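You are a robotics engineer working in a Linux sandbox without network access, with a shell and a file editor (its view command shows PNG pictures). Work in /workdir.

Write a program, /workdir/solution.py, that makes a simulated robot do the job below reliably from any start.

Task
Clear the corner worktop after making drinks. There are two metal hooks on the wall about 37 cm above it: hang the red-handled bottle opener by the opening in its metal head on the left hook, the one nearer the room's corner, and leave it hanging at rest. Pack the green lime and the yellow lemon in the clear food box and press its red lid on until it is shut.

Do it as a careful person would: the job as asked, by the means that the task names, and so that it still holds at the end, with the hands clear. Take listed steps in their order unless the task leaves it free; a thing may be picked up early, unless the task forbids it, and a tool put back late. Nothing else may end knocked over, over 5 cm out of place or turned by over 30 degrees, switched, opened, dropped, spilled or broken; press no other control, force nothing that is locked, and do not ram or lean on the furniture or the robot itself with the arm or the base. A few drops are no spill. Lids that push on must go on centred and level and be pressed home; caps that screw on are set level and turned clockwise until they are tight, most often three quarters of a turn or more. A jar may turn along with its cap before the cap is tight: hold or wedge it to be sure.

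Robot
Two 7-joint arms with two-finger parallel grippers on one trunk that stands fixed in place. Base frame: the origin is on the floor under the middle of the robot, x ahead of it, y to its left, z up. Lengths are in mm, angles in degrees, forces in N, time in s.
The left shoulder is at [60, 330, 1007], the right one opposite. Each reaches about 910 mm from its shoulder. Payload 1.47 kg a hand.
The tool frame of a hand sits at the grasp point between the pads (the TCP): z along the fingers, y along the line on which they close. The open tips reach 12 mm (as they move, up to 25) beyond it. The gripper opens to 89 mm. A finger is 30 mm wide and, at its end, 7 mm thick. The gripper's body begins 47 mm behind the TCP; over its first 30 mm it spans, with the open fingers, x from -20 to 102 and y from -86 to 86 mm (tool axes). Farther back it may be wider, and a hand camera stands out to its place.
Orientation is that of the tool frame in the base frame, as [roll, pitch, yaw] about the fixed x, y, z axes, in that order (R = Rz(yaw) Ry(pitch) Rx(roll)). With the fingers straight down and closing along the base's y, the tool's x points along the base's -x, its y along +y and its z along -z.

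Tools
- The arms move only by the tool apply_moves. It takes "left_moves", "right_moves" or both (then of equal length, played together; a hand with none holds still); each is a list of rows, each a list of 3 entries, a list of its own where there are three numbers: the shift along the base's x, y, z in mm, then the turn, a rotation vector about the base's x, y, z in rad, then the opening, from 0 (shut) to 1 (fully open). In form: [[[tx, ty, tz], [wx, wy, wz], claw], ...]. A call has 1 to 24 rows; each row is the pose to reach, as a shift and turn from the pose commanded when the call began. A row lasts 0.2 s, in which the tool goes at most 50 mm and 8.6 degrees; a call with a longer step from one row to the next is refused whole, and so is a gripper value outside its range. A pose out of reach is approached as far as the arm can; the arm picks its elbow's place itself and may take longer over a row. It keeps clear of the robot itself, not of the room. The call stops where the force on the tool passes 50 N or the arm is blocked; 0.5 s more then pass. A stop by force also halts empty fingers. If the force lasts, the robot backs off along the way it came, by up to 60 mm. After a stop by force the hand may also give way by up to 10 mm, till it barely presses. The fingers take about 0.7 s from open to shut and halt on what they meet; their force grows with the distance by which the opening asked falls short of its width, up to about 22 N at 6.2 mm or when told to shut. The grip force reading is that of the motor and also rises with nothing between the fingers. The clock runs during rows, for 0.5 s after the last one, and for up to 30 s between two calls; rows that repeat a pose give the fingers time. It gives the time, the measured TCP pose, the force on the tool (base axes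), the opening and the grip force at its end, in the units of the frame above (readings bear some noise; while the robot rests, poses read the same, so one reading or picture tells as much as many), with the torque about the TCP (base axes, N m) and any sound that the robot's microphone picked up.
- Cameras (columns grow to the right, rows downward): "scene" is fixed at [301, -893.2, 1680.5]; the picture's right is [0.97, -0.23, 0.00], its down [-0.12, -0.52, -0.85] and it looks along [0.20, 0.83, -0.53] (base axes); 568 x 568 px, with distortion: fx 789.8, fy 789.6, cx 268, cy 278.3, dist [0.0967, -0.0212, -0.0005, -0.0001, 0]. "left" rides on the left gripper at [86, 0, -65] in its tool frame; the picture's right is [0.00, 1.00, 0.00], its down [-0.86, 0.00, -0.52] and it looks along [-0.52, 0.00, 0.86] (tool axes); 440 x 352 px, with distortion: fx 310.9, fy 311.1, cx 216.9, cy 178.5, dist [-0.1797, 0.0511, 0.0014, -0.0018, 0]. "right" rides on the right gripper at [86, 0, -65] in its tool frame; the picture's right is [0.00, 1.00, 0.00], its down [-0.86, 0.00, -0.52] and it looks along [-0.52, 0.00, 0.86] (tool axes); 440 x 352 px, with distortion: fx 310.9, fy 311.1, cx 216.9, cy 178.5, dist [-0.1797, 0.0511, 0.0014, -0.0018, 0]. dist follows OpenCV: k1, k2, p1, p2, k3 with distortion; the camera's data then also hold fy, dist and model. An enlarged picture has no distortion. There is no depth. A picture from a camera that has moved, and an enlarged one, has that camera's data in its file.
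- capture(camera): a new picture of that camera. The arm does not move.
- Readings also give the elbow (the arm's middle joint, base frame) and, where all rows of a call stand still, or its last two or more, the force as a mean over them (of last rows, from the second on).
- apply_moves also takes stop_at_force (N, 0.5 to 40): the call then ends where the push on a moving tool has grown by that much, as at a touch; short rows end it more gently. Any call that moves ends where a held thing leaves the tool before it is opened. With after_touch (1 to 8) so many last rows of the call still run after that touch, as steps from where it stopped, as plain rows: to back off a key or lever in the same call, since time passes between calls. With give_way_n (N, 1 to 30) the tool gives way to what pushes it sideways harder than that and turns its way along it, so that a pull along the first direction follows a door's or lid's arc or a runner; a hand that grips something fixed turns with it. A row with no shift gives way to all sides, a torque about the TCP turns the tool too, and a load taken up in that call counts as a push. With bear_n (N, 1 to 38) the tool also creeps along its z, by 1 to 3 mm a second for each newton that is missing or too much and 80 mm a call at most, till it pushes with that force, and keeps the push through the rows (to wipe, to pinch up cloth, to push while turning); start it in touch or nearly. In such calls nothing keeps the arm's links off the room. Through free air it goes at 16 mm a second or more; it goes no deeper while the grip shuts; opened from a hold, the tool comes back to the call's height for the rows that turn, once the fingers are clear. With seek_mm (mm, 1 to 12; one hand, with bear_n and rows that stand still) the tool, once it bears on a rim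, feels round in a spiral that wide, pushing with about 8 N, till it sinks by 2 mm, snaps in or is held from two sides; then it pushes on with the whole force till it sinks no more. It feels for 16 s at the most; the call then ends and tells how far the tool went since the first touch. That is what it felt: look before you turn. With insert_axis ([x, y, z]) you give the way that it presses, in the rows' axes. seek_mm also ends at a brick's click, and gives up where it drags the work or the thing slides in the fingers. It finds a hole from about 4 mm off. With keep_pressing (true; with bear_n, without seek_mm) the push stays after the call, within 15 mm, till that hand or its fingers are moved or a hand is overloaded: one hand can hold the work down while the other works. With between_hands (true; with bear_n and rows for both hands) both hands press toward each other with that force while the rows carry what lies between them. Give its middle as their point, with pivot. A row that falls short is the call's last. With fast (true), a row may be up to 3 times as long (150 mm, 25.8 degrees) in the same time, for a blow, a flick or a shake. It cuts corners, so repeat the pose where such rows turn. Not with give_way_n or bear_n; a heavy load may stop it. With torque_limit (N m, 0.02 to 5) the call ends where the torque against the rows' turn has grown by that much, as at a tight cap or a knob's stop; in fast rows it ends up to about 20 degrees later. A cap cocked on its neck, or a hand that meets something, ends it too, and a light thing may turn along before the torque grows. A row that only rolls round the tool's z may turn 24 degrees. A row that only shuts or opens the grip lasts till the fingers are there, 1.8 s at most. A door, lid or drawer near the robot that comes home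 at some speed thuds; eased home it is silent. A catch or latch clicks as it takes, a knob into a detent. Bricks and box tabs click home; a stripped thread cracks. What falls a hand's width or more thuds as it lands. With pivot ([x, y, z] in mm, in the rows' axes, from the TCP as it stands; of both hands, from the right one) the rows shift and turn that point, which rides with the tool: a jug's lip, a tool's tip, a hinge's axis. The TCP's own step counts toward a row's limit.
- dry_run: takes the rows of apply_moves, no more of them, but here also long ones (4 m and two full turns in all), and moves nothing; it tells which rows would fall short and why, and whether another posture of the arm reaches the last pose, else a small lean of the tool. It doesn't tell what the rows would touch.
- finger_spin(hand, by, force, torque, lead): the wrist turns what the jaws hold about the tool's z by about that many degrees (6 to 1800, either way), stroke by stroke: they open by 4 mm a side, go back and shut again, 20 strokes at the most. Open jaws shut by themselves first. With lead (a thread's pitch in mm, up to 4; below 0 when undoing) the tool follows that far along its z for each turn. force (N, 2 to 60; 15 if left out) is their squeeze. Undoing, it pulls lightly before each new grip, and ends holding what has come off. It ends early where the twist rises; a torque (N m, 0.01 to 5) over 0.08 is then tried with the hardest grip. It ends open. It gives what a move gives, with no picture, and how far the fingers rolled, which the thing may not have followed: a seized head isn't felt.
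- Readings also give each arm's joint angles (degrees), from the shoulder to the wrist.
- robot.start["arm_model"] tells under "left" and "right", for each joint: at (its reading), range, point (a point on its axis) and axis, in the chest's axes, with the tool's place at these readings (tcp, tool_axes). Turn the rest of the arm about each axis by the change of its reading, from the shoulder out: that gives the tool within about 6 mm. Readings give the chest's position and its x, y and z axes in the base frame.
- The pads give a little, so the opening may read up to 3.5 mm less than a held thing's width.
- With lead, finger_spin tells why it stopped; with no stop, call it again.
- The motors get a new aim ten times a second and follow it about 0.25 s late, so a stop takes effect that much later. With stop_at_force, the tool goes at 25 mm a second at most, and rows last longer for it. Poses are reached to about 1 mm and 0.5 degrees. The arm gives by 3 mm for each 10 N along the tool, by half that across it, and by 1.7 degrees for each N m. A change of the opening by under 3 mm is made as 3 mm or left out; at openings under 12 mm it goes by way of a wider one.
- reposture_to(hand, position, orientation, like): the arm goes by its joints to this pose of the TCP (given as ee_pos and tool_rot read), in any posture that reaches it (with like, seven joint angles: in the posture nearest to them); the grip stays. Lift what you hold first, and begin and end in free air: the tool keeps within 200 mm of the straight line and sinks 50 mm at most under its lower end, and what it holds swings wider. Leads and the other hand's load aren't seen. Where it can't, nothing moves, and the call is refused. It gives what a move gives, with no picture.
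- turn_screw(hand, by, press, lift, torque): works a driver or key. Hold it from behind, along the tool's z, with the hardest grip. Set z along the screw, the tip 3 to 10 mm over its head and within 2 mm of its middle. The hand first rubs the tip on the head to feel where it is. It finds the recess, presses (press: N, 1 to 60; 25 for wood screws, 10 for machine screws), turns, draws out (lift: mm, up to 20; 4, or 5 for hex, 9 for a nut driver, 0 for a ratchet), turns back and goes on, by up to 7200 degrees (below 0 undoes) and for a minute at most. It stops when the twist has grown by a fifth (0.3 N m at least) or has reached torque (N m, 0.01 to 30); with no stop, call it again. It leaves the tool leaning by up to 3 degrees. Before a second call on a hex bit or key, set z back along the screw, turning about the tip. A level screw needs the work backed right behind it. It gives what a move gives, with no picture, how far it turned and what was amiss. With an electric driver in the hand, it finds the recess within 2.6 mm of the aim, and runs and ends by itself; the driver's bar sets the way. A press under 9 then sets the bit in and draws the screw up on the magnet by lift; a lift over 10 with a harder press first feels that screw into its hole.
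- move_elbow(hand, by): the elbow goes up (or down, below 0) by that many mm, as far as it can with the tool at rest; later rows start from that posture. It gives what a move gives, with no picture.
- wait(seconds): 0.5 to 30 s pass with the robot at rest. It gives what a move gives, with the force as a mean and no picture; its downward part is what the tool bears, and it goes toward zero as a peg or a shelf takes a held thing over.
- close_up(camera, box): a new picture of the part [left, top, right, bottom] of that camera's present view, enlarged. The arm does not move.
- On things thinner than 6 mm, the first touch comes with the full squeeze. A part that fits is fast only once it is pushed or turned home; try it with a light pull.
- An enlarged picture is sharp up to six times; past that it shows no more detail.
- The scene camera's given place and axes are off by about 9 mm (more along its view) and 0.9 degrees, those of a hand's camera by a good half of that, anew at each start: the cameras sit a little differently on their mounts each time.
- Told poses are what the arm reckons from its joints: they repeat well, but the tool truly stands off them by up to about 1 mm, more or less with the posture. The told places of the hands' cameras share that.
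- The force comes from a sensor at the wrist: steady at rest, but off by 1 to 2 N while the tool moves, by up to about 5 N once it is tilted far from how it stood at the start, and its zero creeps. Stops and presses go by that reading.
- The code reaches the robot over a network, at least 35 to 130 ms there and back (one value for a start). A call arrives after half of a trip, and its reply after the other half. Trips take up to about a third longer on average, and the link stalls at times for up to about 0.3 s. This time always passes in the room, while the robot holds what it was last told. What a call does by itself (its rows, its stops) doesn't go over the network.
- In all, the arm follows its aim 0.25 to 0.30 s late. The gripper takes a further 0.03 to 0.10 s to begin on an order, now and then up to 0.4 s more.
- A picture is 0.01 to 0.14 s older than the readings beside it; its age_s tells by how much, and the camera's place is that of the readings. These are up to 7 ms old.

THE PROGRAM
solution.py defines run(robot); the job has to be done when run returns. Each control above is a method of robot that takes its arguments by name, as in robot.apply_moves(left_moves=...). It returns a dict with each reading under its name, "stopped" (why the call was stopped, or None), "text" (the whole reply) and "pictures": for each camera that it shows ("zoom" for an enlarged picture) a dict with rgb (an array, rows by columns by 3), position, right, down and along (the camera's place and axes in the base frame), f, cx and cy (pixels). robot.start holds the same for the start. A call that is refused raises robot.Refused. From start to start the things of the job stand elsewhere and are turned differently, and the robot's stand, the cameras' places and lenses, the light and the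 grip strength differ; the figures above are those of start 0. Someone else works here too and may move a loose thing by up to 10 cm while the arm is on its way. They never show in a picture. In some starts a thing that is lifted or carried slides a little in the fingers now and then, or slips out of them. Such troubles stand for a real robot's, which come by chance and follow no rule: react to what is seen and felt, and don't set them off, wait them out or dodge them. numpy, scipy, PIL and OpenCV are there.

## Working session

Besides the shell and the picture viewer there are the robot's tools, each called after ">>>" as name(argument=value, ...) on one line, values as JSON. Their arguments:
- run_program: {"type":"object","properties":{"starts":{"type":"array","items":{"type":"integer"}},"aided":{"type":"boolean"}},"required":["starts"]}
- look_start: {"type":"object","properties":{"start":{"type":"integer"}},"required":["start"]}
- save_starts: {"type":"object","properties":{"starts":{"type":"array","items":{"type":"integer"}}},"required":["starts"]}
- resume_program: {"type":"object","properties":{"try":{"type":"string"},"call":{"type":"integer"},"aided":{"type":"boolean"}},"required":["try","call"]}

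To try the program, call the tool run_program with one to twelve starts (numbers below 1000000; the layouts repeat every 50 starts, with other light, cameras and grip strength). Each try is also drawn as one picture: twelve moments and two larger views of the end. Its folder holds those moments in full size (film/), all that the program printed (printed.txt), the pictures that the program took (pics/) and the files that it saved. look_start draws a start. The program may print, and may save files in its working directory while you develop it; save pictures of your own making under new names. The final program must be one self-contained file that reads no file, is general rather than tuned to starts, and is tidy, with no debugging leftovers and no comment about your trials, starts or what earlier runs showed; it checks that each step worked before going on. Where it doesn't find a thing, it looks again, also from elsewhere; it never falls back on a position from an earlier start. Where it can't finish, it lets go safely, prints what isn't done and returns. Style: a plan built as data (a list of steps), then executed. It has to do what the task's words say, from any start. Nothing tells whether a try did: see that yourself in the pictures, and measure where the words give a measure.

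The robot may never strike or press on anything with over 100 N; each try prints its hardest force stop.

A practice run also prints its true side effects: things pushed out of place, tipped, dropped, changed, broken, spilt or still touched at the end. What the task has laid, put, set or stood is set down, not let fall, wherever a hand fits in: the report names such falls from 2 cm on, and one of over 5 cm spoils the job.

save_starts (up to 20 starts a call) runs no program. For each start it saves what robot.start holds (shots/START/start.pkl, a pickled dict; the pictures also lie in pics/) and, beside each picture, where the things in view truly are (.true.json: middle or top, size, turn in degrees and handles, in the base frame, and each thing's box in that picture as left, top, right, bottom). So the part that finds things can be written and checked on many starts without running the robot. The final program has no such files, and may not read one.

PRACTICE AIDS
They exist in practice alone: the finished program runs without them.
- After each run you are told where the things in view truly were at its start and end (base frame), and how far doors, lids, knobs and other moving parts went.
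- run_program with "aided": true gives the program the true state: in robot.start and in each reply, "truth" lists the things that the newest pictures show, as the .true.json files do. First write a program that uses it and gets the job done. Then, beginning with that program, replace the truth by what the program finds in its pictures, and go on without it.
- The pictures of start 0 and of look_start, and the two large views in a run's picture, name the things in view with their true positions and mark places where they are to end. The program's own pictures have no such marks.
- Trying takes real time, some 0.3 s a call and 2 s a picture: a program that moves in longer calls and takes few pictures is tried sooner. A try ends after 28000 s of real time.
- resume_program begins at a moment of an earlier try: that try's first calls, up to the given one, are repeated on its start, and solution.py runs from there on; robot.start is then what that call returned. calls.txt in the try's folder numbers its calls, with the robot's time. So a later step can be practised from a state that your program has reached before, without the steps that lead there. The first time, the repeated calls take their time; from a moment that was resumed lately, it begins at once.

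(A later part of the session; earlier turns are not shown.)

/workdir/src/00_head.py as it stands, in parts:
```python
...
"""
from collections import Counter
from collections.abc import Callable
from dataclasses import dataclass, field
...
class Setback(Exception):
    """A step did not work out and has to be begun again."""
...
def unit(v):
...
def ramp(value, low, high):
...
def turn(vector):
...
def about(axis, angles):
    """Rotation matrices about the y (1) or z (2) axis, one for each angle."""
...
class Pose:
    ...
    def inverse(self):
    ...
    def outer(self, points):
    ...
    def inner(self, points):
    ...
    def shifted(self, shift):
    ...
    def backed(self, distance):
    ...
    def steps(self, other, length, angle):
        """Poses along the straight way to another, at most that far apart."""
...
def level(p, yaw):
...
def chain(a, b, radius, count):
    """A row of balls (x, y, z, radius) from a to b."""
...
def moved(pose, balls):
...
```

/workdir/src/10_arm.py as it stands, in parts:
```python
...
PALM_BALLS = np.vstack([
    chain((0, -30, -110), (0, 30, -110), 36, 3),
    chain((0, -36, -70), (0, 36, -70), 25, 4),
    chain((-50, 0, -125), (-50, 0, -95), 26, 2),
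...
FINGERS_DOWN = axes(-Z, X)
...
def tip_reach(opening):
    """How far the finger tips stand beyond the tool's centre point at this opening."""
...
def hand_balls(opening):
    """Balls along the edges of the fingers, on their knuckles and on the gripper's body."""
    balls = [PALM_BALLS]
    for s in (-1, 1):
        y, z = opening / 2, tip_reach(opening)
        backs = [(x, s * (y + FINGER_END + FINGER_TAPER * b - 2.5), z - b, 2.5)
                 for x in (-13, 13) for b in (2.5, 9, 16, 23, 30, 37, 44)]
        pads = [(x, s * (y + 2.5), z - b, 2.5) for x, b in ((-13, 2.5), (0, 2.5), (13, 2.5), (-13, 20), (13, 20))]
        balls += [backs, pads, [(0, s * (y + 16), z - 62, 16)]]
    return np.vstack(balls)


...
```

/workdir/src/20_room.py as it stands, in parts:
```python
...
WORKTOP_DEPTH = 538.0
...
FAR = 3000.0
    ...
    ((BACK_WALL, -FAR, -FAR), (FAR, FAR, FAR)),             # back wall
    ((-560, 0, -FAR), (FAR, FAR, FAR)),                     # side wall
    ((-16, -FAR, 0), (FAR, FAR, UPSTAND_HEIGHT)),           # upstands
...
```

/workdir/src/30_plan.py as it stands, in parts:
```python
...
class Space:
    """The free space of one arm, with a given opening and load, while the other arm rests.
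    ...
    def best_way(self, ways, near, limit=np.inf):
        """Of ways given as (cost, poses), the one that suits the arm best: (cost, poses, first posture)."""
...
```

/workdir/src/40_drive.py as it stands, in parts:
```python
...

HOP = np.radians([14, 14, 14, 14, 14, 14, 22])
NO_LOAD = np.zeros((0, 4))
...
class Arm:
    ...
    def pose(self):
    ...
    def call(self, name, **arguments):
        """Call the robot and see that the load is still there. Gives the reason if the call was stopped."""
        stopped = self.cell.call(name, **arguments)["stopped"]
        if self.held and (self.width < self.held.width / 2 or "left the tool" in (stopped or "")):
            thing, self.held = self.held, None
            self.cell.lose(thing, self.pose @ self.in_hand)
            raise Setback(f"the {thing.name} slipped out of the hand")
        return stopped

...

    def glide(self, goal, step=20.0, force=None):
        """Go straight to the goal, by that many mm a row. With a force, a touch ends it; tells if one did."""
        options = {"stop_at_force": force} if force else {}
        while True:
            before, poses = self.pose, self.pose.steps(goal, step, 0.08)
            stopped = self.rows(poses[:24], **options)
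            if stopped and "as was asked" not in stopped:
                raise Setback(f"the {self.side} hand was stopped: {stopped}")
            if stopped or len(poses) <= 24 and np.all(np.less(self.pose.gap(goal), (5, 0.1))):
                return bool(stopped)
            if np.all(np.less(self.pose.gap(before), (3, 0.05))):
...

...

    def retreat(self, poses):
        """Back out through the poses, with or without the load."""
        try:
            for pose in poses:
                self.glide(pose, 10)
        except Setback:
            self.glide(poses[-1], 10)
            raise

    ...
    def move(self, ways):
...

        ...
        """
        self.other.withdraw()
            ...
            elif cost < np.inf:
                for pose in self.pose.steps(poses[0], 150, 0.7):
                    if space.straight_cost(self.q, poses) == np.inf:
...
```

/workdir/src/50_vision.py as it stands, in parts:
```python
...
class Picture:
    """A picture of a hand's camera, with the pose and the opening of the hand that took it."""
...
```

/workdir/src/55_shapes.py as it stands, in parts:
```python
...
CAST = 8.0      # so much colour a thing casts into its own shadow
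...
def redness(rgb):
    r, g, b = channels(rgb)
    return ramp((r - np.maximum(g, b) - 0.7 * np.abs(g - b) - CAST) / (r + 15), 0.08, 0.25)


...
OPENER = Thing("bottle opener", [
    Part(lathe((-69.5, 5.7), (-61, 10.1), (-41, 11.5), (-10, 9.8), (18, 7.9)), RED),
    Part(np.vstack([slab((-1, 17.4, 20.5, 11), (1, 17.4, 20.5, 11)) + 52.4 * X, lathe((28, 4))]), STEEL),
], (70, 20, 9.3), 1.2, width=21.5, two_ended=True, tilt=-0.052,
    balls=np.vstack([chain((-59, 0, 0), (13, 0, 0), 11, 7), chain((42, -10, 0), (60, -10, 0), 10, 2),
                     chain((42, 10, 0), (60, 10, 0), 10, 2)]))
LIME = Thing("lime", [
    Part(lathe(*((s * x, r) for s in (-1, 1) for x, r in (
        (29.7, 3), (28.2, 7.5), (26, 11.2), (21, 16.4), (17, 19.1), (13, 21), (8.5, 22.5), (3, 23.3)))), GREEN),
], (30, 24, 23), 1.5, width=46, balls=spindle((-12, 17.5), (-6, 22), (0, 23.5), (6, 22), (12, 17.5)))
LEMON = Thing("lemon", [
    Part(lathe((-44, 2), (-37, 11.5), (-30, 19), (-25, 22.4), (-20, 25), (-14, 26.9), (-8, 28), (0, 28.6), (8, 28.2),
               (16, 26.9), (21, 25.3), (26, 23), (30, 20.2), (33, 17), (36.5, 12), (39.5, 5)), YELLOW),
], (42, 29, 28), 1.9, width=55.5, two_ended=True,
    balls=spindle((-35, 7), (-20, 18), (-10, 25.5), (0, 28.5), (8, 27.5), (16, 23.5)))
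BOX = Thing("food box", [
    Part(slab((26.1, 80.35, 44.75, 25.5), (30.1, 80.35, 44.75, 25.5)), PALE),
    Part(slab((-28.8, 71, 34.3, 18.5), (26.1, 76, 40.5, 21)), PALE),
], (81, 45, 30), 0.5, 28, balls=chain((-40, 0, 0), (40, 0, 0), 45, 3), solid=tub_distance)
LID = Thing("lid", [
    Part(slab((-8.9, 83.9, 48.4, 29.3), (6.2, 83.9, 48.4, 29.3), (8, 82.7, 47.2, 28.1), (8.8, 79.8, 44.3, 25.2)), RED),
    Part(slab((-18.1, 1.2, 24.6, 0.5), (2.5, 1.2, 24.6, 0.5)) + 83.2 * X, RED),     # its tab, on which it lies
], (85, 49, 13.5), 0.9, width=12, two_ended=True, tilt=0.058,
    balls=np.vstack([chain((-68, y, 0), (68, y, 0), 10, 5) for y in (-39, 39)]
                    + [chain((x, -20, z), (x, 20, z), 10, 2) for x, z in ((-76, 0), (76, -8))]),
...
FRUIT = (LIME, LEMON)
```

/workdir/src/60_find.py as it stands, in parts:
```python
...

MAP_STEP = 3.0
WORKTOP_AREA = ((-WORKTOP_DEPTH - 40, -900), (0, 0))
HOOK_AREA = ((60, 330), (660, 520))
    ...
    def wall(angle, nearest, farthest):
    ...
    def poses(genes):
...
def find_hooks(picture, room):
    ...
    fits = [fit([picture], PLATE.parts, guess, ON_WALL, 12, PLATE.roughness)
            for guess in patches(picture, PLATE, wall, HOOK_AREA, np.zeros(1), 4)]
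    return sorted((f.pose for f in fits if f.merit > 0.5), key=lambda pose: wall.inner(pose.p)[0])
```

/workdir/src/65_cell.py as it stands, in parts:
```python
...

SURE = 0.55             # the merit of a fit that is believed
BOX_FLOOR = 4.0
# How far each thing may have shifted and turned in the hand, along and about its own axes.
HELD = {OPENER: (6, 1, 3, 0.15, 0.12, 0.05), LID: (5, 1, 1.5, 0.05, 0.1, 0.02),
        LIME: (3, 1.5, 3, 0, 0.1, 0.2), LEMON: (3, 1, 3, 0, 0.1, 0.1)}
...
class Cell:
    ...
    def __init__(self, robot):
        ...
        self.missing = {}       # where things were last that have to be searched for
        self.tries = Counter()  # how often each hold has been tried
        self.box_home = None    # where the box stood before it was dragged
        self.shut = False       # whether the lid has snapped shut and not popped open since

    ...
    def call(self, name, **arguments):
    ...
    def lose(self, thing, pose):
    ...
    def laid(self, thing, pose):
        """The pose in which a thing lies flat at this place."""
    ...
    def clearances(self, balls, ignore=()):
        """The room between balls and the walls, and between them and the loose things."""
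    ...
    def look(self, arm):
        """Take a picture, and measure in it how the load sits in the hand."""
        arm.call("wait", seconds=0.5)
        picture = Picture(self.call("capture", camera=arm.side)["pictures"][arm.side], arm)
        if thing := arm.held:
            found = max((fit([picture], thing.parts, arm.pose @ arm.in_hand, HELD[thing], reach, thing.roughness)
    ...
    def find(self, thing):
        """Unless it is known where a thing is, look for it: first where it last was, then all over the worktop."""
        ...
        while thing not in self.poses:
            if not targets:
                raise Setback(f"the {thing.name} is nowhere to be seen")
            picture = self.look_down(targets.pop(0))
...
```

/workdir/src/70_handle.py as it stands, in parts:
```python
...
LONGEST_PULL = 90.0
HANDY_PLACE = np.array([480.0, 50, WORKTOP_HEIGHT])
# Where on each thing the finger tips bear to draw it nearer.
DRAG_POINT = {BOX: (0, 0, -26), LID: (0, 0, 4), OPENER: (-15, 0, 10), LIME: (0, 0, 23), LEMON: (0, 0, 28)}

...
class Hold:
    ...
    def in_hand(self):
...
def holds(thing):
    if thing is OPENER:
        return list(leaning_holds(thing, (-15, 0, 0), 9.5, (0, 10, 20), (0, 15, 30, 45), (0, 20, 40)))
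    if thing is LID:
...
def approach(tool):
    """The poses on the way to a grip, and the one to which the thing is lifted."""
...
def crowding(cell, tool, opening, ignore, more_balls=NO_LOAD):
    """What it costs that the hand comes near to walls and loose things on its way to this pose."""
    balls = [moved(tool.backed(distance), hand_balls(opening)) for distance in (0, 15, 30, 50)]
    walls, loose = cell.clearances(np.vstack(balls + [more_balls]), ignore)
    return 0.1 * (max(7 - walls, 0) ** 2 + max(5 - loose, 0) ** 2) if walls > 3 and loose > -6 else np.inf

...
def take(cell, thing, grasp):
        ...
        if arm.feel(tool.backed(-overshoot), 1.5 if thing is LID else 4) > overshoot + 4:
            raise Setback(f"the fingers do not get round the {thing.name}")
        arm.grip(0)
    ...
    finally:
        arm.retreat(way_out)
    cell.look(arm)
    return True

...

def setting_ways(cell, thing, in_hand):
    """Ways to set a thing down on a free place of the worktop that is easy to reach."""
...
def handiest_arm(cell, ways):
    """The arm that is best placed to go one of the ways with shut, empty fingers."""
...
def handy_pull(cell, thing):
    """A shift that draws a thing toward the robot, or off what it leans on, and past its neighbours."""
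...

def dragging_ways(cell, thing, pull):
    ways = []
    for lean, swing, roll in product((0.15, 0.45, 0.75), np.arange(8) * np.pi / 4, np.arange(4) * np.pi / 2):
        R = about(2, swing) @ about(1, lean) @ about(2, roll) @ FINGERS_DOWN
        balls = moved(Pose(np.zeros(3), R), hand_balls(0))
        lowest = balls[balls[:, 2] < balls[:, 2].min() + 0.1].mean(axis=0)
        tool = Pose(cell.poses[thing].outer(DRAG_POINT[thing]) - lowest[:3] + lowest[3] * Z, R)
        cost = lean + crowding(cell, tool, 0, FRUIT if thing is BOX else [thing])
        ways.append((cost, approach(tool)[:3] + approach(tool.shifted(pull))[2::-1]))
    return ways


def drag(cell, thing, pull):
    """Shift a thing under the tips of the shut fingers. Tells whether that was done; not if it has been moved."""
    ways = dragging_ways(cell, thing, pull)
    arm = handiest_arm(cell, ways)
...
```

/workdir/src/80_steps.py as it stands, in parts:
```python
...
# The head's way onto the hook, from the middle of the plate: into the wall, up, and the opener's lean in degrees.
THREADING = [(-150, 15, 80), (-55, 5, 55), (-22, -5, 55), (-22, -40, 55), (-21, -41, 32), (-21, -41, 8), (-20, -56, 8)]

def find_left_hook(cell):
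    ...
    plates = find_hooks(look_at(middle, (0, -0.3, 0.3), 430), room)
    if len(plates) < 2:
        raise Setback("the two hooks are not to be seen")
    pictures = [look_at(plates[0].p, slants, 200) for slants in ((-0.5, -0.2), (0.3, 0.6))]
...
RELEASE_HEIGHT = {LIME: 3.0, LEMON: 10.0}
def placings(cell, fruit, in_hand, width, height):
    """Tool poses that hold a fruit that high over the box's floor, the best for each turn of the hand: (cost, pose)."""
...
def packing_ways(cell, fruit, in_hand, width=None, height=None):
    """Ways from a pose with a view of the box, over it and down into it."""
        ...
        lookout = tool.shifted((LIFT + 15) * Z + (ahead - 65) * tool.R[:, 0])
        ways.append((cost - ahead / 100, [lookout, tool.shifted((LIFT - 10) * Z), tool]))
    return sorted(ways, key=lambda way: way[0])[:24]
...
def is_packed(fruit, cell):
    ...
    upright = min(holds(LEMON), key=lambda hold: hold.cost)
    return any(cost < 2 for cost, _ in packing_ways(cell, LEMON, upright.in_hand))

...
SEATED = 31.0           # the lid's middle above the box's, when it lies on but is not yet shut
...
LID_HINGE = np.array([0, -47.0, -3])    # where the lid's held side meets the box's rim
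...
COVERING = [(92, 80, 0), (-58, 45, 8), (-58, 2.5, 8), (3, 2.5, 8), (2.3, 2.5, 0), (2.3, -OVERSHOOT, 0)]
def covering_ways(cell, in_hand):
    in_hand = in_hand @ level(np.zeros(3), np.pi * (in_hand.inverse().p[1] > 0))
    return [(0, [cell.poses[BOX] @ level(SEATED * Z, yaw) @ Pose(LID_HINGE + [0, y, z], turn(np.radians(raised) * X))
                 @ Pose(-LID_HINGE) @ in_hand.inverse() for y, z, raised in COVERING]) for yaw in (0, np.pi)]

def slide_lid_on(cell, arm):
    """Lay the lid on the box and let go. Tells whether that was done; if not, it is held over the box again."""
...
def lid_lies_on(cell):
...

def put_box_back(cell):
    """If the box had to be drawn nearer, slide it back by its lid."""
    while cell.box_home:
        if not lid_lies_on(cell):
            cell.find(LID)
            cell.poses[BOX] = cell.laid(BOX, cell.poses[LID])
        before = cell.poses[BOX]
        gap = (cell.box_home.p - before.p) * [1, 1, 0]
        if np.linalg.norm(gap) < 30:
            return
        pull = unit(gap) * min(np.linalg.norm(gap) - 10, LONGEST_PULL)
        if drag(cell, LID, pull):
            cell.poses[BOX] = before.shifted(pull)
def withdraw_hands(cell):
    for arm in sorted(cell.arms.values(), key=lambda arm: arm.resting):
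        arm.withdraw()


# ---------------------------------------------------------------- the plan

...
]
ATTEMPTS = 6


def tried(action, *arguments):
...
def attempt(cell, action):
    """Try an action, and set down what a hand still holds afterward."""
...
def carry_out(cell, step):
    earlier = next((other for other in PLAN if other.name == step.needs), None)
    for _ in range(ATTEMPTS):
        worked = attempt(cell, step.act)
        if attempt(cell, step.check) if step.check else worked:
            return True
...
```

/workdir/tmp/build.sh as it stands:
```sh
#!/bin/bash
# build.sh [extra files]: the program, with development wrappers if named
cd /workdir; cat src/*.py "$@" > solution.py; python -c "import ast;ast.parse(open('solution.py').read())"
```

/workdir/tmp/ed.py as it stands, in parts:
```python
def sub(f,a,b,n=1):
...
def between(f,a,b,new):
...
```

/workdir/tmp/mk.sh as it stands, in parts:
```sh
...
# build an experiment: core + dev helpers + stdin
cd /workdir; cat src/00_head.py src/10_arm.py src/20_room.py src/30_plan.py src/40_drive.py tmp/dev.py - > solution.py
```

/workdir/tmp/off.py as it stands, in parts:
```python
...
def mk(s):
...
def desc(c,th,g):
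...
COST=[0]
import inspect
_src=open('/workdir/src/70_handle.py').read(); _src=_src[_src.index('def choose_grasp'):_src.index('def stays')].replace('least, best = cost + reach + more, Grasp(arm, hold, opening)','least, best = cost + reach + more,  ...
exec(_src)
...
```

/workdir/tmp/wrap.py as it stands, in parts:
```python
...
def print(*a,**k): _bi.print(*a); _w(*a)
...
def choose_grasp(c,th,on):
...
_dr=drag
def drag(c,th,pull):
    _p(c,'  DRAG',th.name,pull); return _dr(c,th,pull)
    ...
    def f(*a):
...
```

```bash
cd /workdir; cp -r src old/src_e; cd tmp; cat ed.py; cat > e13.py <<'E'
from ed import *
sub('00_head','from collections import Counter\n','import time\nfrom collections import Counter\n')
sub('55_shapes','''    return ramp((r - np.maximum(g, b) - 0.7 * np.abs(g - b) - CAST) / (r + 15), 0.08, 0.25)''',
'''    excess = r - np.maximum(g, b) - 0.7 * np.abs(g - b)
    return 0.6 * ramp((excess - CAST) / (r + 15), 0.08, 0.25) + 0.4 * ramp(excess / (r + 15), -0.15, 0.2)''')
sub('10_arm','''    chain((0, -30, -110), (0, 30, -110), 36, 3),
    chain((0, -36, -70), (0, 36, -70), 25, 4),''','''    chain((0, -24, -110), (0, 24, -110), 36, 3),
    chain((0, -32, -70), (0, 32, -70), 25, 4),''')
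sub('10_arm','''        balls += [backs, pads, [(0, s * (y + 16), z - 62, 16)]]''','''        knuckles = [(0, s * (y + 16), z - 62, 16), (0, s * (0.82 * y + 38), z - 0.4 * y - 64, 14)]
        balls += [backs, pads, knuckles]''')
sub('20_room','''    ((-560, 0, -FAR), (FAR, FAR, FAR)),                     # side wall''','''    ((-560, -3, -FAR), (FAR, FAR, FAR)),                    # side wall''')
sub('60_find','np.zeros(1), 4)]\n    return sorted((f.pose for f in fits if f.merit > 0.5), key=lambda pose: wall.inner(pose.p)[0])',
'np.zeros(1), 12)]\n    return sorted((f.pose for f in fits if f.merit > SURE), key=lambda pose: wall.inner(pose.p)[0])')
sub('65_cell','SURE = 0.55             # the merit of a fit that is believed\n','')
sub('60_find','MAP_STEP = 3.0\n','SURE = 0.55             # the merit of a fit that is believed\nMAP_STEP = 3.0\n')
sub('80_steps','    if len(plates) < 2:\n','    if not plates or plates[0].gap(plates[-1])[0] < 100:\n')
# brisker moves
sub('40_drive','HOP = np.radians([14, 14, 14, 14, 14, 14, 22])','HOP = np.radians([28, 28, 28, 28, 35, 35, 50])     # how far the joints go in one call')
sub('40_drive','def glide(self, goal, step=20.0, force=None):','def glide(self, goal, step=32.0, force=None):')
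sub('40_drive','self.pose.steps(goal, step, 0.08)','self.pose.steps(goal, step, 0.12 if step > 20 else 0.08)')
sub('40_drive','self.pose.steps(poses[0], 150, 0.7)','self.pose.steps(poses[0], 300, 1.3)')
sub('40_drive','''    def retreat(self, poses):''','''    def retreat(self, poses, step=12.0):''')
sub('40_drive','''                self.glide(pose, 10)
        except Setback:
            self.glide(poses[-1], 10)''','''                self.glide(pose, step)
        except Setback:
            self.glide(poses[-1], step)''')
sub('40_drive','''            self.cell.lose(thing, self.pose @ self.in_hand)
''','''            self.cell.lose(thing, self.pose @ self.in_hand)
            self.cell.slips += 1
''')
sub('65_cell','''        arm.call("wait", seconds=0.5)
        picture = Picture(self.call("capture", camera=arm.side)["pictures"][arm.side], arm)
''','''        time.sleep(SETTLING_TIME)
        arm.call("capture", camera=arm.side)
        picture = Picture(self.readings["pictures"][arm.side], arm)
''')
sub('65_cell','BOX_FLOOR = 4.0\n','BOX_FLOOR = 4.0\nSETTLING_TIME = 0.4     # seconds for the arm to come to rest before a picture\n')
sub('65_cell','''        self.tries = Counter()  # how often each hold has been tried
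''','''        self.tries = Counter()  # how often each hold has been tried, and each thing searched for in vain
        self.slips = 0          # how often something has slipped out of a hand
        self.wariness = 0.0     # how much more room the walls are given since the hand has met them
''')
sub('65_cell','''            if not targets:
                raise''','''            if not targets or self.tries[thing] > 2:
                self.tries[thing] += 1
                raise''')
sub('70_handle','''    walls, loose = cell.clearances(np.vstack(balls + [more_balls]), ignore)
''','''    walls, loose = np.subtract(cell.clearances(np.vstack(balls + [more_balls]), ignore), (cell.wariness, 0))
''')
sub('70_handle','''            raise Setback(f"the fingers do not get round the {thing.name}")''','''            cell.wariness = min(cell.wariness + 4, 12)
            raise Setback(f"the fingers do not get round the {thing.name}")''')
sub('70_handle','''        arm.retreat(way_out)
    cell.look(arm)
    return True''','''        arm.retreat(way_out, 22)
    return True''')
sub('70_handle','''def setting_ways(''','''def brink(cell, poses):
    """What it costs to carry a thing through these poses, so near to the worktop's front edge."""
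    room = min(cell.room.inner(pose.p)[0] for pose in poses) + WORKTOP_DEPTH
    return 2 * ramp(room, 130, 25) if room > 25 else np.inf


def setting_ways(''')
sub('80_steps','THREADING = [(-150, 15, 80), (-55, 5, 55), (-22, -5, 55),','THREADING = [(-80, 5, 55), (-22, -5, 55),')
sub('80_steps','''        ways.append((cost - ahead / 100, [lookout,''','''        ways.append((cost - ahead / 100 + brink(cell, [lookout @ in_hand]), [lookout,''')
sub('80_steps','''    return any(cost < 2 for cost, _ in packing_ways(cell, LEMON, upright.in_hand))''',
'''    return any(cost < 2 for cost, _ in placings(cell, LEMON, upright.in_hand, LEMON.width - 2.5, RELEASE_HEIGHT[LEMON]))''')
between('80_steps','''    return [(0, [cell.poses[BOX] @ level(SEATED * Z, yaw)''','''def slide_lid_on''','''    ways = [[cell.poses[BOX] @ level(SEATED * Z, yaw) @ Pose(LID_HINGE + [0, y, z], turn(np.radians(raised) * X))
             @ Pose(-LID_HINGE) for y, z, raised in COVERING] for yaw in (0, np.pi)]
    return [(brink(cell, poses), [pose @ in_hand.inverse() for pose in poses]) for poses in ways]


''')
between('80_steps','def put_box_back','def withdraw_hands','''def put_box_back(cell):
    """If the box had to be drawn to a handier place, slide it back by its lid."""
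    if not cell.box_home:
        return
    for _ in range(5):
        if not lid_lies_on(cell):
            cell.find(LID)
            cell.poses[BOX] = cell.laid(BOX, cell.poses[LID])
        before = cell.poses[BOX]
        gap = (cell.box_home.p - before.p) * [1, 1, 0]
        if np.linalg.norm(gap) < 30:
            return
        pull = unit(gap) * min(np.linalg.norm(gap) - 10, LONGEST_PULL)
        if drag(cell, LID, pull):
            cell.poses[BOX] = before.shifted(pull)
    raise Setback("the food box does not get back to its place")


''')
sub('80_steps','ATTEMPTS = 6\n','ATTEMPTS = 6\nSPARE_ATTEMPTS = 18     # for attempts that end because something slips out of the hand\n')
sub('80_steps','''    for _ in range(ATTEMPTS):
        worked = attempt(cell, step.act)
''','''    count, slips = 0, cell.slips
    while count < ATTEMPTS + min(cell.slips - slips, SPARE_ATTEMPTS):
        count += 1
        worked = attempt(cell, step.act)
''')
E
python e13.py; cd ..; tmp/build.sh tmp/wrap.py; cat tmp/off.py
```

```text
def sub(f,a,b,n=1):
    import glob
    f=glob.glob('/workdir/src/%s*'%f)[0] if f[0].isdigit() else '/workdir/'+f
    s=open(f).read(); assert a in s,(f,a); open(f,'w').write(s.replace(a,b,n))
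def between(f,a,b,new):
    import glob
    f=glob.glob('/workdir/src/%s*'%f)[0] if f[0].isdigit() else '/workdir/'+f
    s=open(f).read(); i=s.index(a); j=s.index(b,i) if b else len(s); open(f,'w').write(s[:i]+new+s[j:])
"""Offline planning over all layouts."""
from lg import *
class Rob:
    class Refused(Exception): pass
    def __init__(s,st): s.start=st
def mk(s):
    st=geo.load(s); c=Cell(Rob(st)); c.room=trueroom(s); T=geo.truth(s)
    for th in THINGS:
        if th.name in T: c.poses[th]=c.laid(th,level(T[th.name]['centre'],np.radians(T[th.name]['yaw'])))
    c.poses.setdefault(LID,c.laid(LID,c.room@Pose(np.array([-368,-582,13.]))))
    c.hook=c.room@Pose(np.array([-5.5,-294,422.]))
    for side,a in c.arms.items():
        _,_,q=Space(a,88,NO_LOAD).best_way([(0,[Pose(np.array([x,(1 if side=='left' else -1)*y,1300.]),axes(-Z,-X))]) for x,y in ((250,350),(200,280))],a.q)
        a.mount=CAMERA_MOUNT@Pose(np.zeros(3)); a.rest=q; c.readings[side+'_joint angles']=np.degrees(q)
    return c
def desc(c,th,g):
    if not g: return 'NONE'
    R=(c.poses[th]@g.hold.tool).R; return '%s r%.0f t%.0f k%.0f o%.0f'%(g.arm.side[0],np.degrees(np.arcsin(abs(R[2,1]))),np.degrees(np.arccos(-R[2,2])),abs(np.degrees(g.hold.twist.yaw)),g.opening-g.hold.width)
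COST=[0]
import inspect
_src=open('/workdir/src/70_handle.py').read(); _src=_src[_src.index('def choose_grasp'):_src.index('def stays')].replace('least, best = cost + reach + more, Grasp(arm, hold, opening)','least, best = cost + reach + more, Grasp(arm, hold, opening); COST[0]=least')
exec(_src)
def plan(s):
    c=mk(s); out=['%2d box %s'%(s,c.poses[BOX].p[:2].astype(int))]; t=time.time()
    for th,on in ((OPENER,partial(hanging_ways,c)),(LIME,partial(packing_ways,c,LIME)),(LEMON,partial(packing_ways,c,LEMON)),(LID,partial(covering_ways,c))):
        if th not in c.poses: out.append('%s ?'%th.name); continue
        g=choose_grasp(c,th,on); d=desc(c,th,g)
        if not g: d='STAGE '+desc(c,th,choose_grasp(c,th,partial(setting_ways,c,th)))
        out.append(d+(' c%.1f'%COST[0] if th is OPENER else ''))
        if th is OPENER: c.poses[th]=c.hook@HANGING
        if th is LIME:
            w=g and Space(g.arm,46,moved(g.hold.in_hand,th.balls)).best_way(on(g.hold.in_hand),g.arm.q)[1]
            c.poses[th]=c.laid(th,w[-1]@g.hold.in_hand) if w else c.poses[BOX]@level([32,0,-3],np.pi/2)
        if th is LEMON: c.poses.pop(th)
    return ' | '.join(out)+' %.0fs'%(time.time()-t)
if __name__=='__main__':
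    from multiprocessing import Pool
    for l in Pool(2).imap(plan,eval(sys.argv[1])): print(l,flush=True)
```

```bash
cd /workdir/tmp; export OMP_NUM_THREADS=1; time python off.py "range(50)"
```

```text
 0 box [533  42] | l r10 t10 k0 o22 c3.4 | l r0 t0 k0 o22 | r r30 t30 k0 o22 | r r0 t3 k0 o22 4s
 1 box [450  50] | l r0 t3 k0 o22 c0.9 | l r0 t0 k0 o22 | r r0 t0 k0 o22 | r r0 t3 k0 o22 3s
 2 box [621 164] | l r0 t3 k0 o22 c1.5 | l r0 t0 k0 o22 | l r0 t0 k0 o22 | l r0 t3 k0 o22 2s
 3 box [406 116] | l r10 t10 k0 o22 c3.0 | l r0 t0 k0 o22 | l r15 t15 k0 o22 | STAGE l r0 t3 k0 o22 5s
 4 box [398 134] | l r0 t3 k0 o22 c1.9 | l r0 t0 k0 o22 | l r0 t0 k0 o22 | l r0 t3 k0 o22 3s
 5 box [715   3] | STAGE NONE c1.6 | STAGE l r0 t0 k0 o22 | STAGE r r0 t30 k0 o22 | STAGE r r0 t3 k0 o22 55s
 6 box [506  79] | l r0 t3 k0 o22 c0.7 | l r0 t0 k0 o22 | l r15 t15 k0 o22 | l r0 t3 k0 o22 2s
 7 box [485  17] | STAGE NONE c0.8 | l r0 t0 k0 o22 | r r0 t12 k0 o22 | r r0 t3 k0 o22 3s
 8 box [532  89] | l r0 t3 k0 o22 c0.6 | l r0 t0 k0 o22 | l r0 t12 k0 o22 | l r0 t3 k0 o22 2s
 9 box [513  46] | l r0 t12 k0 o22 c1.5 | l r0 t0 k0 o22 | l r0 t30 k0 o22 | r r0 t3 k0 o22 5s
10 box [536  30] | l r0 t3 k0 o22 c0.9 | r r0 t0 k0 o22 | r r0 t30 k0 o22 | r r0 t3 k0 o22 2s
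11 box [453  65] | l r0 t3 k0 o22 c1.0 | r r0 t0 k0 o22 | l r0 t30 k0 o22 | r r0 t3 k0 o22 3s
12 box [474  82] | l r0 t3 k0 o22 c1.0 | l r0 t0 k0 o22 | r r0 t12 k0 o22 | r r0 t3 k0 o22 3s
13 box [526 240] | l r10 t10 k0 o22 c2.2 | l r0 t12 k0 o22 | l r0 t12 k0 o22 | l r0 t3 k0 o22 2s
14 box [447  65] | l r12 t12 k40 o22 c6.2 | l r0 t0 k0 o22 | r r0 t0 k0 o22 | r r0 t3 k0 o22 5s
15 box [506  24] | l r0 t12 k0 o22 c1.9 | l r0 t0 k0 o22 | r r0 t0 k0 o22 | l r0 t3 k0 o22 2s
16 box [305 206] | STAGE NONE c0.7 | l r30 t30 k0 o22 | l r0 t12 k0 o22 | STAGE l r0 t3 k0 o22 4s
17 box [416  55] | l r0 t12 k0 o22 c1.8 | r r0 t0 k0 o22 | l r0 t12 k0 o22 | r r0 t3 k0 o22 4s
18 box [386  63] | l r10 t10 k0 o22 c3.9 | l r0 t0 k0 o22 | l r0 t0 k0 o22 | l r0 t3 k0 o22 4s
19 box [458  76] | l r0 t3 k0 o22 c0.8 | l r15 t15 k0 o22 | r r15 t15 k0 o22 | l r0 t3 k0 o22 4s
20 box [454  86] | l r0 t12 k0 o22 c1.6 | l r15 t15 k0 o22 | l r15 t15 k0 o22 | r r0 t3 k0 o22 5s
21 box [412  81] | l r0 t3 k0 o22 c0.9 | r r0 t0 k0 o22 | r r0 t12 k0 o22 | l r0 t3 k0 o22 4s
22 box [526  91] | l r0 t12 k0 o22 c1.7 | l r0 t12 k0 o22 | l r30 t41 k0 o22 | r r0 t3 k0 o22 4s
23 box [623 121] | l r2 t28 k40 o10 c12.0 | l r0 t0 k0 o22 | l r15 t19 k0 o22 | l r0 t3 k0 o22 6s
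24 box [395  42] | l r0 t3 k0 o22 c1.0 | l r0 t0 k0 o22 | r r0 t12 k0 o22 | STAGE l r0 t3 k0 o22 6s
25 box [504  50] | STAGE l r10 t10 k0 o22 c4.8 | l r0 t0 k0 o22 | r r30 t30 k0 o22 | r r0 t3 k0 o22 6s
26 box [372 106] | l r0 t3 k0 o22 c0.7 | l r0 t0 k0 o22 | r r0 t30 k0 o22 | l r0 t3 k0 o22 3s
27 box [571 106] | l r0 t3 k0 o22 c0.7 | l r15 t15 k0 o22 | r r0 t12 k0 o22 | l r0 t3 k0 o22 4s
28 box [528  48] | l r0 t3 k0 o22 c1.2 | l r0 t0 k0 o22 | r r0 t12 k0 o22 | l r0 t3 k0 o22 4s
29 box [433 126] | STAGE NONE c0.6 | l r0 t0 k0 o22 | l r0 t12 k0 o22 | r r0 t3 k0 o22 3s
30 box [341 153] | STAGE NONE c0.7 | l r0 t0 k0 o22 | l r0 t0 k0 o22 | l r0 t3 k0 o22 3s
31 box [455  85] | l r0 t12 k0 o22 c1.7 | l r0 t0 k0 o22 | l r15 t15 k0 o22 | r r0 t3 k0 o22 4s
32 box [510 214] | l r0 t3 k0 o22 c1.4 | l r0 t0 k0 o22 | l r0 t0 k0 o22 | l r0 t3 k0 o22 3s
33 box [556  83] | l r0 t12 k0 o22 c2.7 | l r15 t15 k0 o22 | l r0 t30 k0 o22 | l r0 t3 k0 o22 3s
34 box [555 153] | l r0 t12 k0 o22 c1.9 | l r0 t0 k0 o22 | l r0 t12 k0 o22 | l r0 t3 k0 o22 5s
35 box [410  69] | l r10 t10 k0 o22 c2.3 | l r0 t0 k0 o22 | l r0 t0 k0 o22 | STAGE l r0 t3 k0 o22 7s
36 box [626 -16] | l r0 t3 k0 o22 c1.0 | r r0 t0 k0 o22 | r r15 t15 k0 o22 | l r0 t3 k0 o22 4s
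37 box [513 202] | l r0 t3 k0 o22 c0.7 | l r0 t0 k0 o22 | l r0 t12 k0 o22 | l r0 t3 k0 o22 2s
38 box [588  83] | l r0 t12 k0 o22 c1.8 | r r30 t32 k0 o22 | r r0 t0 k0 o22 | l r0 t3 k0 o22 4s
39 box [ 602 -144] | STAGE NONE c0.9 | r r30 t32 k0 o22 | r r0 t0 k0 o22 | r r0 t3 k0 o22 3s
40 box [514 195] | l r0 t12 k0 o22 c1.7 | l r15 t19 k0 o22 | l r0 t12 k0 o22 | l r0 t3 k0 o22 3s
41 box [488  11] | l r0 t3 k0 o22 c2.5 | l r0 t0 k0 o22 | l r0 t0 k0 o22 | l r0 t3 k0 o22 2s
42 box [565 115] | l r10 t10 k0 o22 c1.5 | l r0 t0 k0 o22 | r r15 t19 k0 o22 | l r0 t3 k0 o22 3s
43 box [558 285] | l r2 t28 k40 o22 c8.5 | l r30 t32 k0 o22 | l r15 t15 k0 o22 | l r0 t3 k0 o22 3s
44 box [439  76] | l r0 t3 k0 o22 c0.8 | r r15 t15 k0 o22 | r r15 t15 k0 o22 | r r0 t3 k0 o22 5s
45 box [492  63] | l r10 t10 k0 o22 c3.4 | l r0 t0 k0 o22 | r r15 t15 k0 o22 | r r0 t3 k0 o22 3s
46 box [563  52] | l r10 t10 k0 o22 c2.3 | l r0 t0 k0 o22 | l r15 t15 k0 o22 | l r0 t3 k0 o22 3s
47 box [658 117] | l r0 t3 k0 o22 c1.9 | l r0 t0 k0 o22 | l r0 t0 k0 o22 | l r0 t3 k0 o22 3s
48 box [461 -19] | l r10 t10 k0 o22 c3.1 | r r0 t0 k0 o22 | l r30 t30 k0 o22 | l r0 t3 k0 o22 3s
49 box [655  21] | l r0 t3 k0 o22 c1.0 | r r0 t0 k0 o22 | l r0 t0 k0 o22 | r r0 t9 k0 o22 4s
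real	2m0.141s
user	3m54.657s
sys	0m0.666s
```

```bash
cd /workdir/tmp; grep -n "^OPENER" -A12 ../src/55_shapes.py; cat > e14.py <<'E'
from ed import *
sub('70_handle','''# Where on each thing the finger tips bear to draw it nearer.
DRAG_POINT = {BOX: (0, 0, -26), LID: (0, 0, 4), OPENER: (-15, 0, 10), LIME: (0, 0, 23), LEMON: (0, 0, 28)}''',
'''# Where on each thing the finger tips may bear to draw it nearer, the best place first.
DRAG_POINTS = {BOX: [(0, 0, -26)], LID: [(0, 0, 4)], LIME: [(0, 0, 23)], LEMON: [(0, 0, 28)],
               OPENER: [(53, 0, -6), (-15, 0, 10)]}''')
sub('70_handle','9.5, (0, 10, 20), (0, 15, 30, 45)','9.5, (0, 8, 14), (0, 15, 30, 45)')
between('70_handle','def dragging_ways','def drag(','''def dragging_ways(cell, thing, pull):
    ways = []
    for lean, swing, quarters in product((0.2, 0.45, 0.75), np.arange(8) * np.pi / 4, range(4)):
        R = about(2, swing) @ about(1, lean) @ about(2, quarters * np.pi / 2) @ FINGERS_DOWN
        balls = moved(Pose(np.zeros(3), R), hand_balls(0))
        lowest = balls[balls[:, 2] < balls[:, 2].min() + 0.1].mean(axis=0)
        for rank, point in enumerate(DRAG_POINTS[thing]):
            tool = Pose(cell.poses[thing].outer(point) - lowest[:3] + lowest[3] * Z, R)
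            crowd = crowding(cell, tool.shifted(3 * Z), 0, FRUIT if thing is BOX else [thing])
            ways.append((lean + crowd + 4 * rank + quarters % 2,
                         approach(tool)[:3] + approach(tool.shifted(pull))[2::-1]))
    return ways


''')
E
python e14.py; cat > q10.py <<'E'
from off import *
print(sorted({(round(np.degrees(np.arcsin(abs(h.tool.R[2,1])))),round(abs(np.degrees(h.twist.yaw))),round(float(tip_reach(22)-h.tool.inner([-15,0,0])[2]),1)) for h in holds(OPENER) if abs(h.tool.R[0,2])<.2}))
for s in (5,7,16,29,30,39,25,23,43,14,18):
    c=mk(s); o=c.poses[OPENER]; g=choose_grasp(c,OPENER,partial(hanging_ways,c)); d=desc(c,OPENER,g)+' c%.1f'%COST[0]
    if not g: d='STAGE '+desc(c,OPENER,choose_grasp(c,OPENER,partial(setting_ways,c,OPENER)))
    pull=handy_pull(c,OPENER); ways=dragging_ways(c,OPENER,pull); a=handiest_arm(c,ways); cost,poses,q=Space(a,0,NO_LOAD).best_way(ways,a.q)
    print(s,c.room.inner(o.p)[:2],'%.0f'%np.degrees(o.yaw-c.room.yaw),d,'| drag',a.side,'%.1f'%cost,poses and (o.inner(poses[2].backed(-24).p),poses[2].R[:,2],round(poses[2].R[2,1],2)),pull[:2])
E
python q10.py
```

```text
114:OPENER = Thing("bottle opener", [
115-    Part(lathe((-69.5, 5.7), (-61, 10.1), (-41, 11.5), (-10, 9.8), (18, 7.9)), RED),
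116-    Part(np.vstack([slab((-1, 17.4, 20.5, 11), (1, 17.4, 20.5, 11)) + 52.4 * X, lathe((28, 4))]), STEEL),
117-], (70, 20, 9.3), 1.2, width=21.5, two_ended=True, tilt=-0.052,
118-    balls=np.vstack([chain((-59, 0, 0), (13, 0, 0), 11, 7), chain((42, -10, 0), (60, -10, 0), 10, 2),
119-                     chain((42, 10, 0), (60, 10, 0), 10, 2)]))
120-LIME = Thing("lime", [
121-    Part(lathe(*((s * x, r) for s in (-1, 1) for x, r in (
122-        (29.7, 3), (28.2, 7.5), (26, 11.2), (21, 16.4), (17, 19.1), (13, 21), (8.5, 22.5), (3, 23.3)))), GREEN),
123-], (30, 24, 23), 1.5, width=46, balls=spindle((-12, 17.5), (-6, 22), (0, 23.5), (6, 22), (12, 17.5)))
124-LEMON = Thing("lemon", [
125-    Part(lathe((-44, 2), (-37, 11.5), (-30, 19), (-25, 22.4), (-20, 25), (-14, 26.9), (-8, 28), (0, 28.6), (8, 28.2),
126-               (16, 26.9), (21, 25.3), (26, 23), (30, 20.2), (33, 17), (36.5, 12), (39.5, 5)), YELLOW),
[(0, 0, 8.0), (0, 20, 8.5), (0, 40, 7.6), (0, 40, 9.5), (8, 0, 5.5), (8, 20, 5.4), (8, 40, 6.4), (14, 0, 3.3), (14, 40, 3.0)]
5 [ -69. -141.] -89 STAGE NONE | drag left 2.5 (array([53. ,  5.8, -3.7]), array([ 0.4, -0. , -0.9]), np.float64(0.43)) [-75.9 -48.4]
7 [ -79. -226.] -63 STAGE NONE | drag left 2.6 (array([57.7, 10.1,  3.6]), array([ 0.7, -0. , -0.7]), np.float64(-0.0)) [-79.1 -42.9]
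16 [-288.  -50.] 179 STAGE NONE | drag left 1.4 (array([62. , -9. ,  0.2]), array([-0.3,  0.3, -0.9]), np.float64(0.0)) [ -2.3 -90. ]
29 [ -47. -383.] 88 STAGE NONE | drag left 1.0 (array([62.1, -8.8,  0.2]), array([ 0.3,  0.3, -0.9]), np.float64(0.0)) [-89.9  -5.1]
30 [-239.  -50.] -10 STAGE NONE | drag left 0.8 (array([50.5, 12.7, -0.4]), array([ 0. ,  0.4, -0.9]), np.float64(0.0)) [-14.7 -88.8]
39 [-312.1  -60.3] 160 STAGE NONE | drag right 1.9 (array([54.9, -5.4, -3.6]), array([ 0.3,  0.3, -0.9]), np.float64(0.43)) [-87.8 -20. ]
25 [-153. -337.] -137 STAGE l r14 t14 k0 o22 | drag left 0.6 (array([52.4, 13.3, -3.6]), array([ 0.1, -0.1, -1. ]), np.float64(-0.0)) [-87.2 -22.2]
23 [-200. -397.] 92 l r2 t28 k40 o10 c12.0 | drag left 0.6 (array([43.2, -9.1, -4.1]), array([ 0.1, -0.1, -1. ]), np.float64(-0.0)) [-90.   -1.3]
43 [ -90. -125.] 23 l r2 t28 k40 o22 c8.5 | drag left 4.3 (array([57.9, -2.2, -1.7]), array([ 0.7, -0. , -0.7]), np.float64(-0.68)) [-67.3 -59.7]
14 [ -95. -456.] 112 l r16 t16 k40 o22 c5.1 | drag left 0.6 (array([40.7, -5.2, -4.2]), array([ 0.1, -0.1, -1. ]), np.float64(-0.0)) [-87.9  19.5]
18 [-309.  -66.] -162 l r14 t14 k0 o22 c3.8 | drag left 0.9 (array([ 58.5, -11.5,   0. ]), array([-0.3,  0.3, -0.9]), np.float64(0.0)) [-10.2 -89.4]
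```

```bash
cd /workdir/tmp; python - <<'E'
from ed import *
sub('70_handle','9.5, (0, 8, 14), (0, 15, 30, 45)','9.5, (0, 10), (0, 15, 30, 45)')
E
cd ..; tmp/build.sh tmp/wrap.py
```

```text
(no output)
```

>>> run_program(starts=[16,36,3,23,29,30], aided=true)

```text
start 16: the program ran to its end; ended at 442 s after 234 calls; force stops 0; side effects: none; picture: runs/037_start16/film.png
truly, at the start (base frame, mm): bottle opener middle [489.0, 502.0, 812.0], turned 179.0 degrees; left corner hook top [753.0, 258.0, 1172.0], turned -90.0 degrees; lime middle [390.0, 268.0, 823.0], turned 90.0 degrees; food box middle [305.0, 206.0, 830.0], turned 92.0 degrees; lemon middle [682.0, 236.0, 828.0], turned -5.0 degrees; light switch middle [355.0, 540.0, 1236.0], turned to 6.0 degrees (shut -6.0, open 6.0); lid middle [409.0, -30.0, 813.0], turned 0.0 degrees
truly, at the end (base frame, mm): bottle opener middle [751.0, 258.0, 1108.0], turned 157.0 degrees; left corner hook top [753.0, 258.0, 1172.0], turned -90.0 degrees; food box middle [316.0, 203.0, 830.0], turned 97.0 degrees; light switch middle [355.0, 540.0, 1236.0], turned to 6.0 degrees (shut -6.0, open 6.0)
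truly, parts that move: light switch turns from -6 (shut) to 6 (open) degrees: 6 at the start, 6 to 6 on the way, 6 at the end; left pan cupboard door turns from 0 (shut) to 88 (open) degrees: 0 at the start, 0 to 0 on the way, 0 at the end
END real 427s

start 36: the program ran to its end; ended at 338 s after 188 calls; force stops 0; side effects: none; picture: runs/037_start36/film.png
truly, at the start (base frame, mm): bottle opener middle [623.0, 318.0, 812.0], turned 86.0 degrees; left corner hook top [803.0, 158.0, 1172.0], turned -90.0 degrees; lime middle [328.0, 284.0, 823.0], turned 1.0 degrees; food box middle [626.0, -16.0, 830.0], turned -2.0 degrees; lemon middle [667.0, -242.0, 828.0], turned 94.0 degrees
truly, at the end (base frame, mm): bottle opener middle [795.0, 158.0, 1110.0], turned 145.0 degrees; left corner hook top [803.0, 158.0, 1172.0], turned -90.0 degrees; food box middle [627.0, -18.0, 830.0], turned -1.0 degrees
truly, parts that move: left pan cupboard door turns from 0 (shut) to 88 (open) degrees: 0 at the start, 0 to 0 on the way, 0 at the end; right pan cupboard door turns from 0 (shut) to 100 (open) degrees: 0 at the start, 0 to 0 on the way, 0 at the end
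END real 314s

start 3: the program ran to its end; ended at 461 s after 260 calls; force stops 0; side effects: none; picture: runs/037_start3/film.png
truly, at the start (base frame, mm): bottle opener middle [762.0, 400.0, 812.0], turned -97.0 degrees; left corner hook top [853.0, 208.0, 1172.0], turned -90.0 degrees; lime middle [472.0, 384.0, 823.0], turned 176.0 degrees; food box middle [406.0, 116.0, 830.0], turned 108.0 degrees; lemon middle [741.0, 96.0, 828.0], turned -88.0 degrees; light switch middle [455.0, 490.0, 1236.0], turned to 6.0 degrees (shut -6.0, open 6.0)
truly, at the end (base frame, mm): bottle opener middle [848.0, 207.0, 1109.0], turned -163.0 degrees; left corner hook top [853.0, 208.0, 1172.0], turned -90.0 degrees; food box middle [418.0, 115.0, 830.0], turned 111.0 degrees; light switch middle [455.0, 490.0, 1236.0], turned to 6.0 degrees (shut -6.0, open 6.0)
truly, parts that move: light switch turns from -6 (shut) to 6 (open) degrees: 6 at the start, 6 to 6 on the way, 6 at the end; left pan cupboard door turns from 0 (shut) to 88 (open) degrees: 0 at the start, 0 to 0 on the way, 0 at the end
Setback: the bottle opener slipped out of the hand.
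Setback: the right arm finds no free way.
END real 428s

start 23: the program ran to its end; ended at 688 s after 365 calls; force stops 0; side effects: none; picture: runs/037_start23/film.png
truly, at the start (base frame, mm): bottle opener middle [727.0, 55.0, 812.0], turned 92.0 degrees; left corner hook top [903.0, 158.0, 1172.0], turned -90.0 degrees; lime middle [480.0, 271.0, 823.0], turned 88.0 degrees; food box middle [623.0, 121.0, 830.0], turned -98.0 degrees; lemon middle [709.0, -105.0, 828.0], turned 93.0 degrees
truly, at the end (base frame, mm): bottle opener middle [898.0, 159.0, 1110.0], turned 29.0 degrees; left corner hook top [903.0, 158.0, 1172.0], turned -90.0 degrees; food box middle [624.0, 122.0, 830.0], turned -97.0 degrees; lemon middle [620.0, 99.0, 833.0], turned 35.0 degrees; light switch middle [505.0, 440.0, 1236.0], turned to 6.0 degrees (shut -6.0, open 6.0)
truly, parts that move: left pan cupboard door turns from 0 (shut) to 88 (open) degrees: 0 at the start, 0 to 0 on the way, 0 at the end; light switch turns from -6 (shut) to 6 (open) degrees: 6 at the start, 6 to 6 on the way, 6 at the end
Setback: the bottle opener slipped out of the hand.
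Setback: the bottle opener slipped out of the hand.
Setback: the bottle opener slipped out of the hand.
Setback: the lid slipped out of the hand.
Setback: the fingers did not catch the lid.
END real 666s

start 29: the program ran to its end; ended at 371 s after 206 calls; force stops 0; side effects: none; picture: runs/037_start29/film.png
truly, at the start (base frame, mm): bottle opener middle [780.0, 119.0, 812.0], turned 88.0 degrees; left corner hook top [803.0, 208.0, 1172.0], turned -90.0 degrees; lime middle [378.0, 348.0, 823.0], turned 177.0 degrees; food box middle [433.0, 126.0, 830.0], turned 150.0 degrees; lemon middle [634.0, -95.0, 828.0], turned -4.0 degrees
truly, at the end (base frame, mm): bottle opener middle [796.0, 208.0, 1109.0], turned 146.0 degrees; left corner hook top [803.0, 208.0, 1172.0], turned -90.0 degrees; lime middle [464.0, 112.0, 827.0], turned 61.0 degrees; food box middle [434.0, 126.0, 830.0], turned 151.0 degrees; lemon middle [411.0, 137.0, 834.0], turned 18.0 degrees
truly, parts that move: left pan cupboard door turns from 0 (shut) to 88 (open) degrees: 0 at the start, 0 to 0 on the way, 0 at the end
END real 347s

start 30: the program ran to its end; ended at 539 s after 308 calls; force stops 0; side effects: food box/cap on the floor; picture: runs/037_start30/film.png
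truly, at the start (base frame, mm): bottle opener middle [538.0, 502.0, 812.0], turned -10.0 degrees; left corner hook top [753.0, 258.0, 1172.0], turned -90.0 degrees; lime middle [270.0, 417.0, 823.0], turned 174.0 degrees; food box middle [341.0, 153.0, 830.0], turned -60.0 degrees; lemon middle [533.0, 145.0, 828.0], turned -179.0 degrees
truly, at the end (base frame, mm): bottle opener middle [751.0, 259.0, 1110.0], turned 16.0 degrees; left corner hook top [753.0, 258.0, 1172.0], turned -90.0 degrees; lime middle [359.0, 126.0, 827.0], turned -146.0 degrees; food box middle [340.0, 152.0, 830.0], turned -59.0 degrees; lemon middle [328.0, 174.0, 833.0], turned 175.0 degrees; light switch middle [355.0, 540.0, 1236.0], turned to 6.0 degrees (shut -6.0, open 6.0)
truly, parts that move: left pan cupboard door turns from 0 (shut) to 88 (open) degrees: 0 at the start, 0 to 0 on the way, 0 at the end; light switch turns from -6 (shut) to 6 (open) degrees: 6 at the start, 6 to 6 on the way, 6 at the end
Setback: the bottle opener slipped out of the hand.
Setback: the bottle opener slipped out of the hand.
Setback: the lid slipped out of the hand.
Setback: the lid is nowhere to be seen.
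Setback: the lid is nowhere to be seen.
Setback: the lid is nowhere to be seen.
Setback: the lid is nowhere to be seen.
Setback: the lid is nowhere to be seen.
Setback: the lid is nowhere to be seen.
Not done: put the lid on.
Not done: press the lid shut.
Not done: put the food box back.
END real 545s
```

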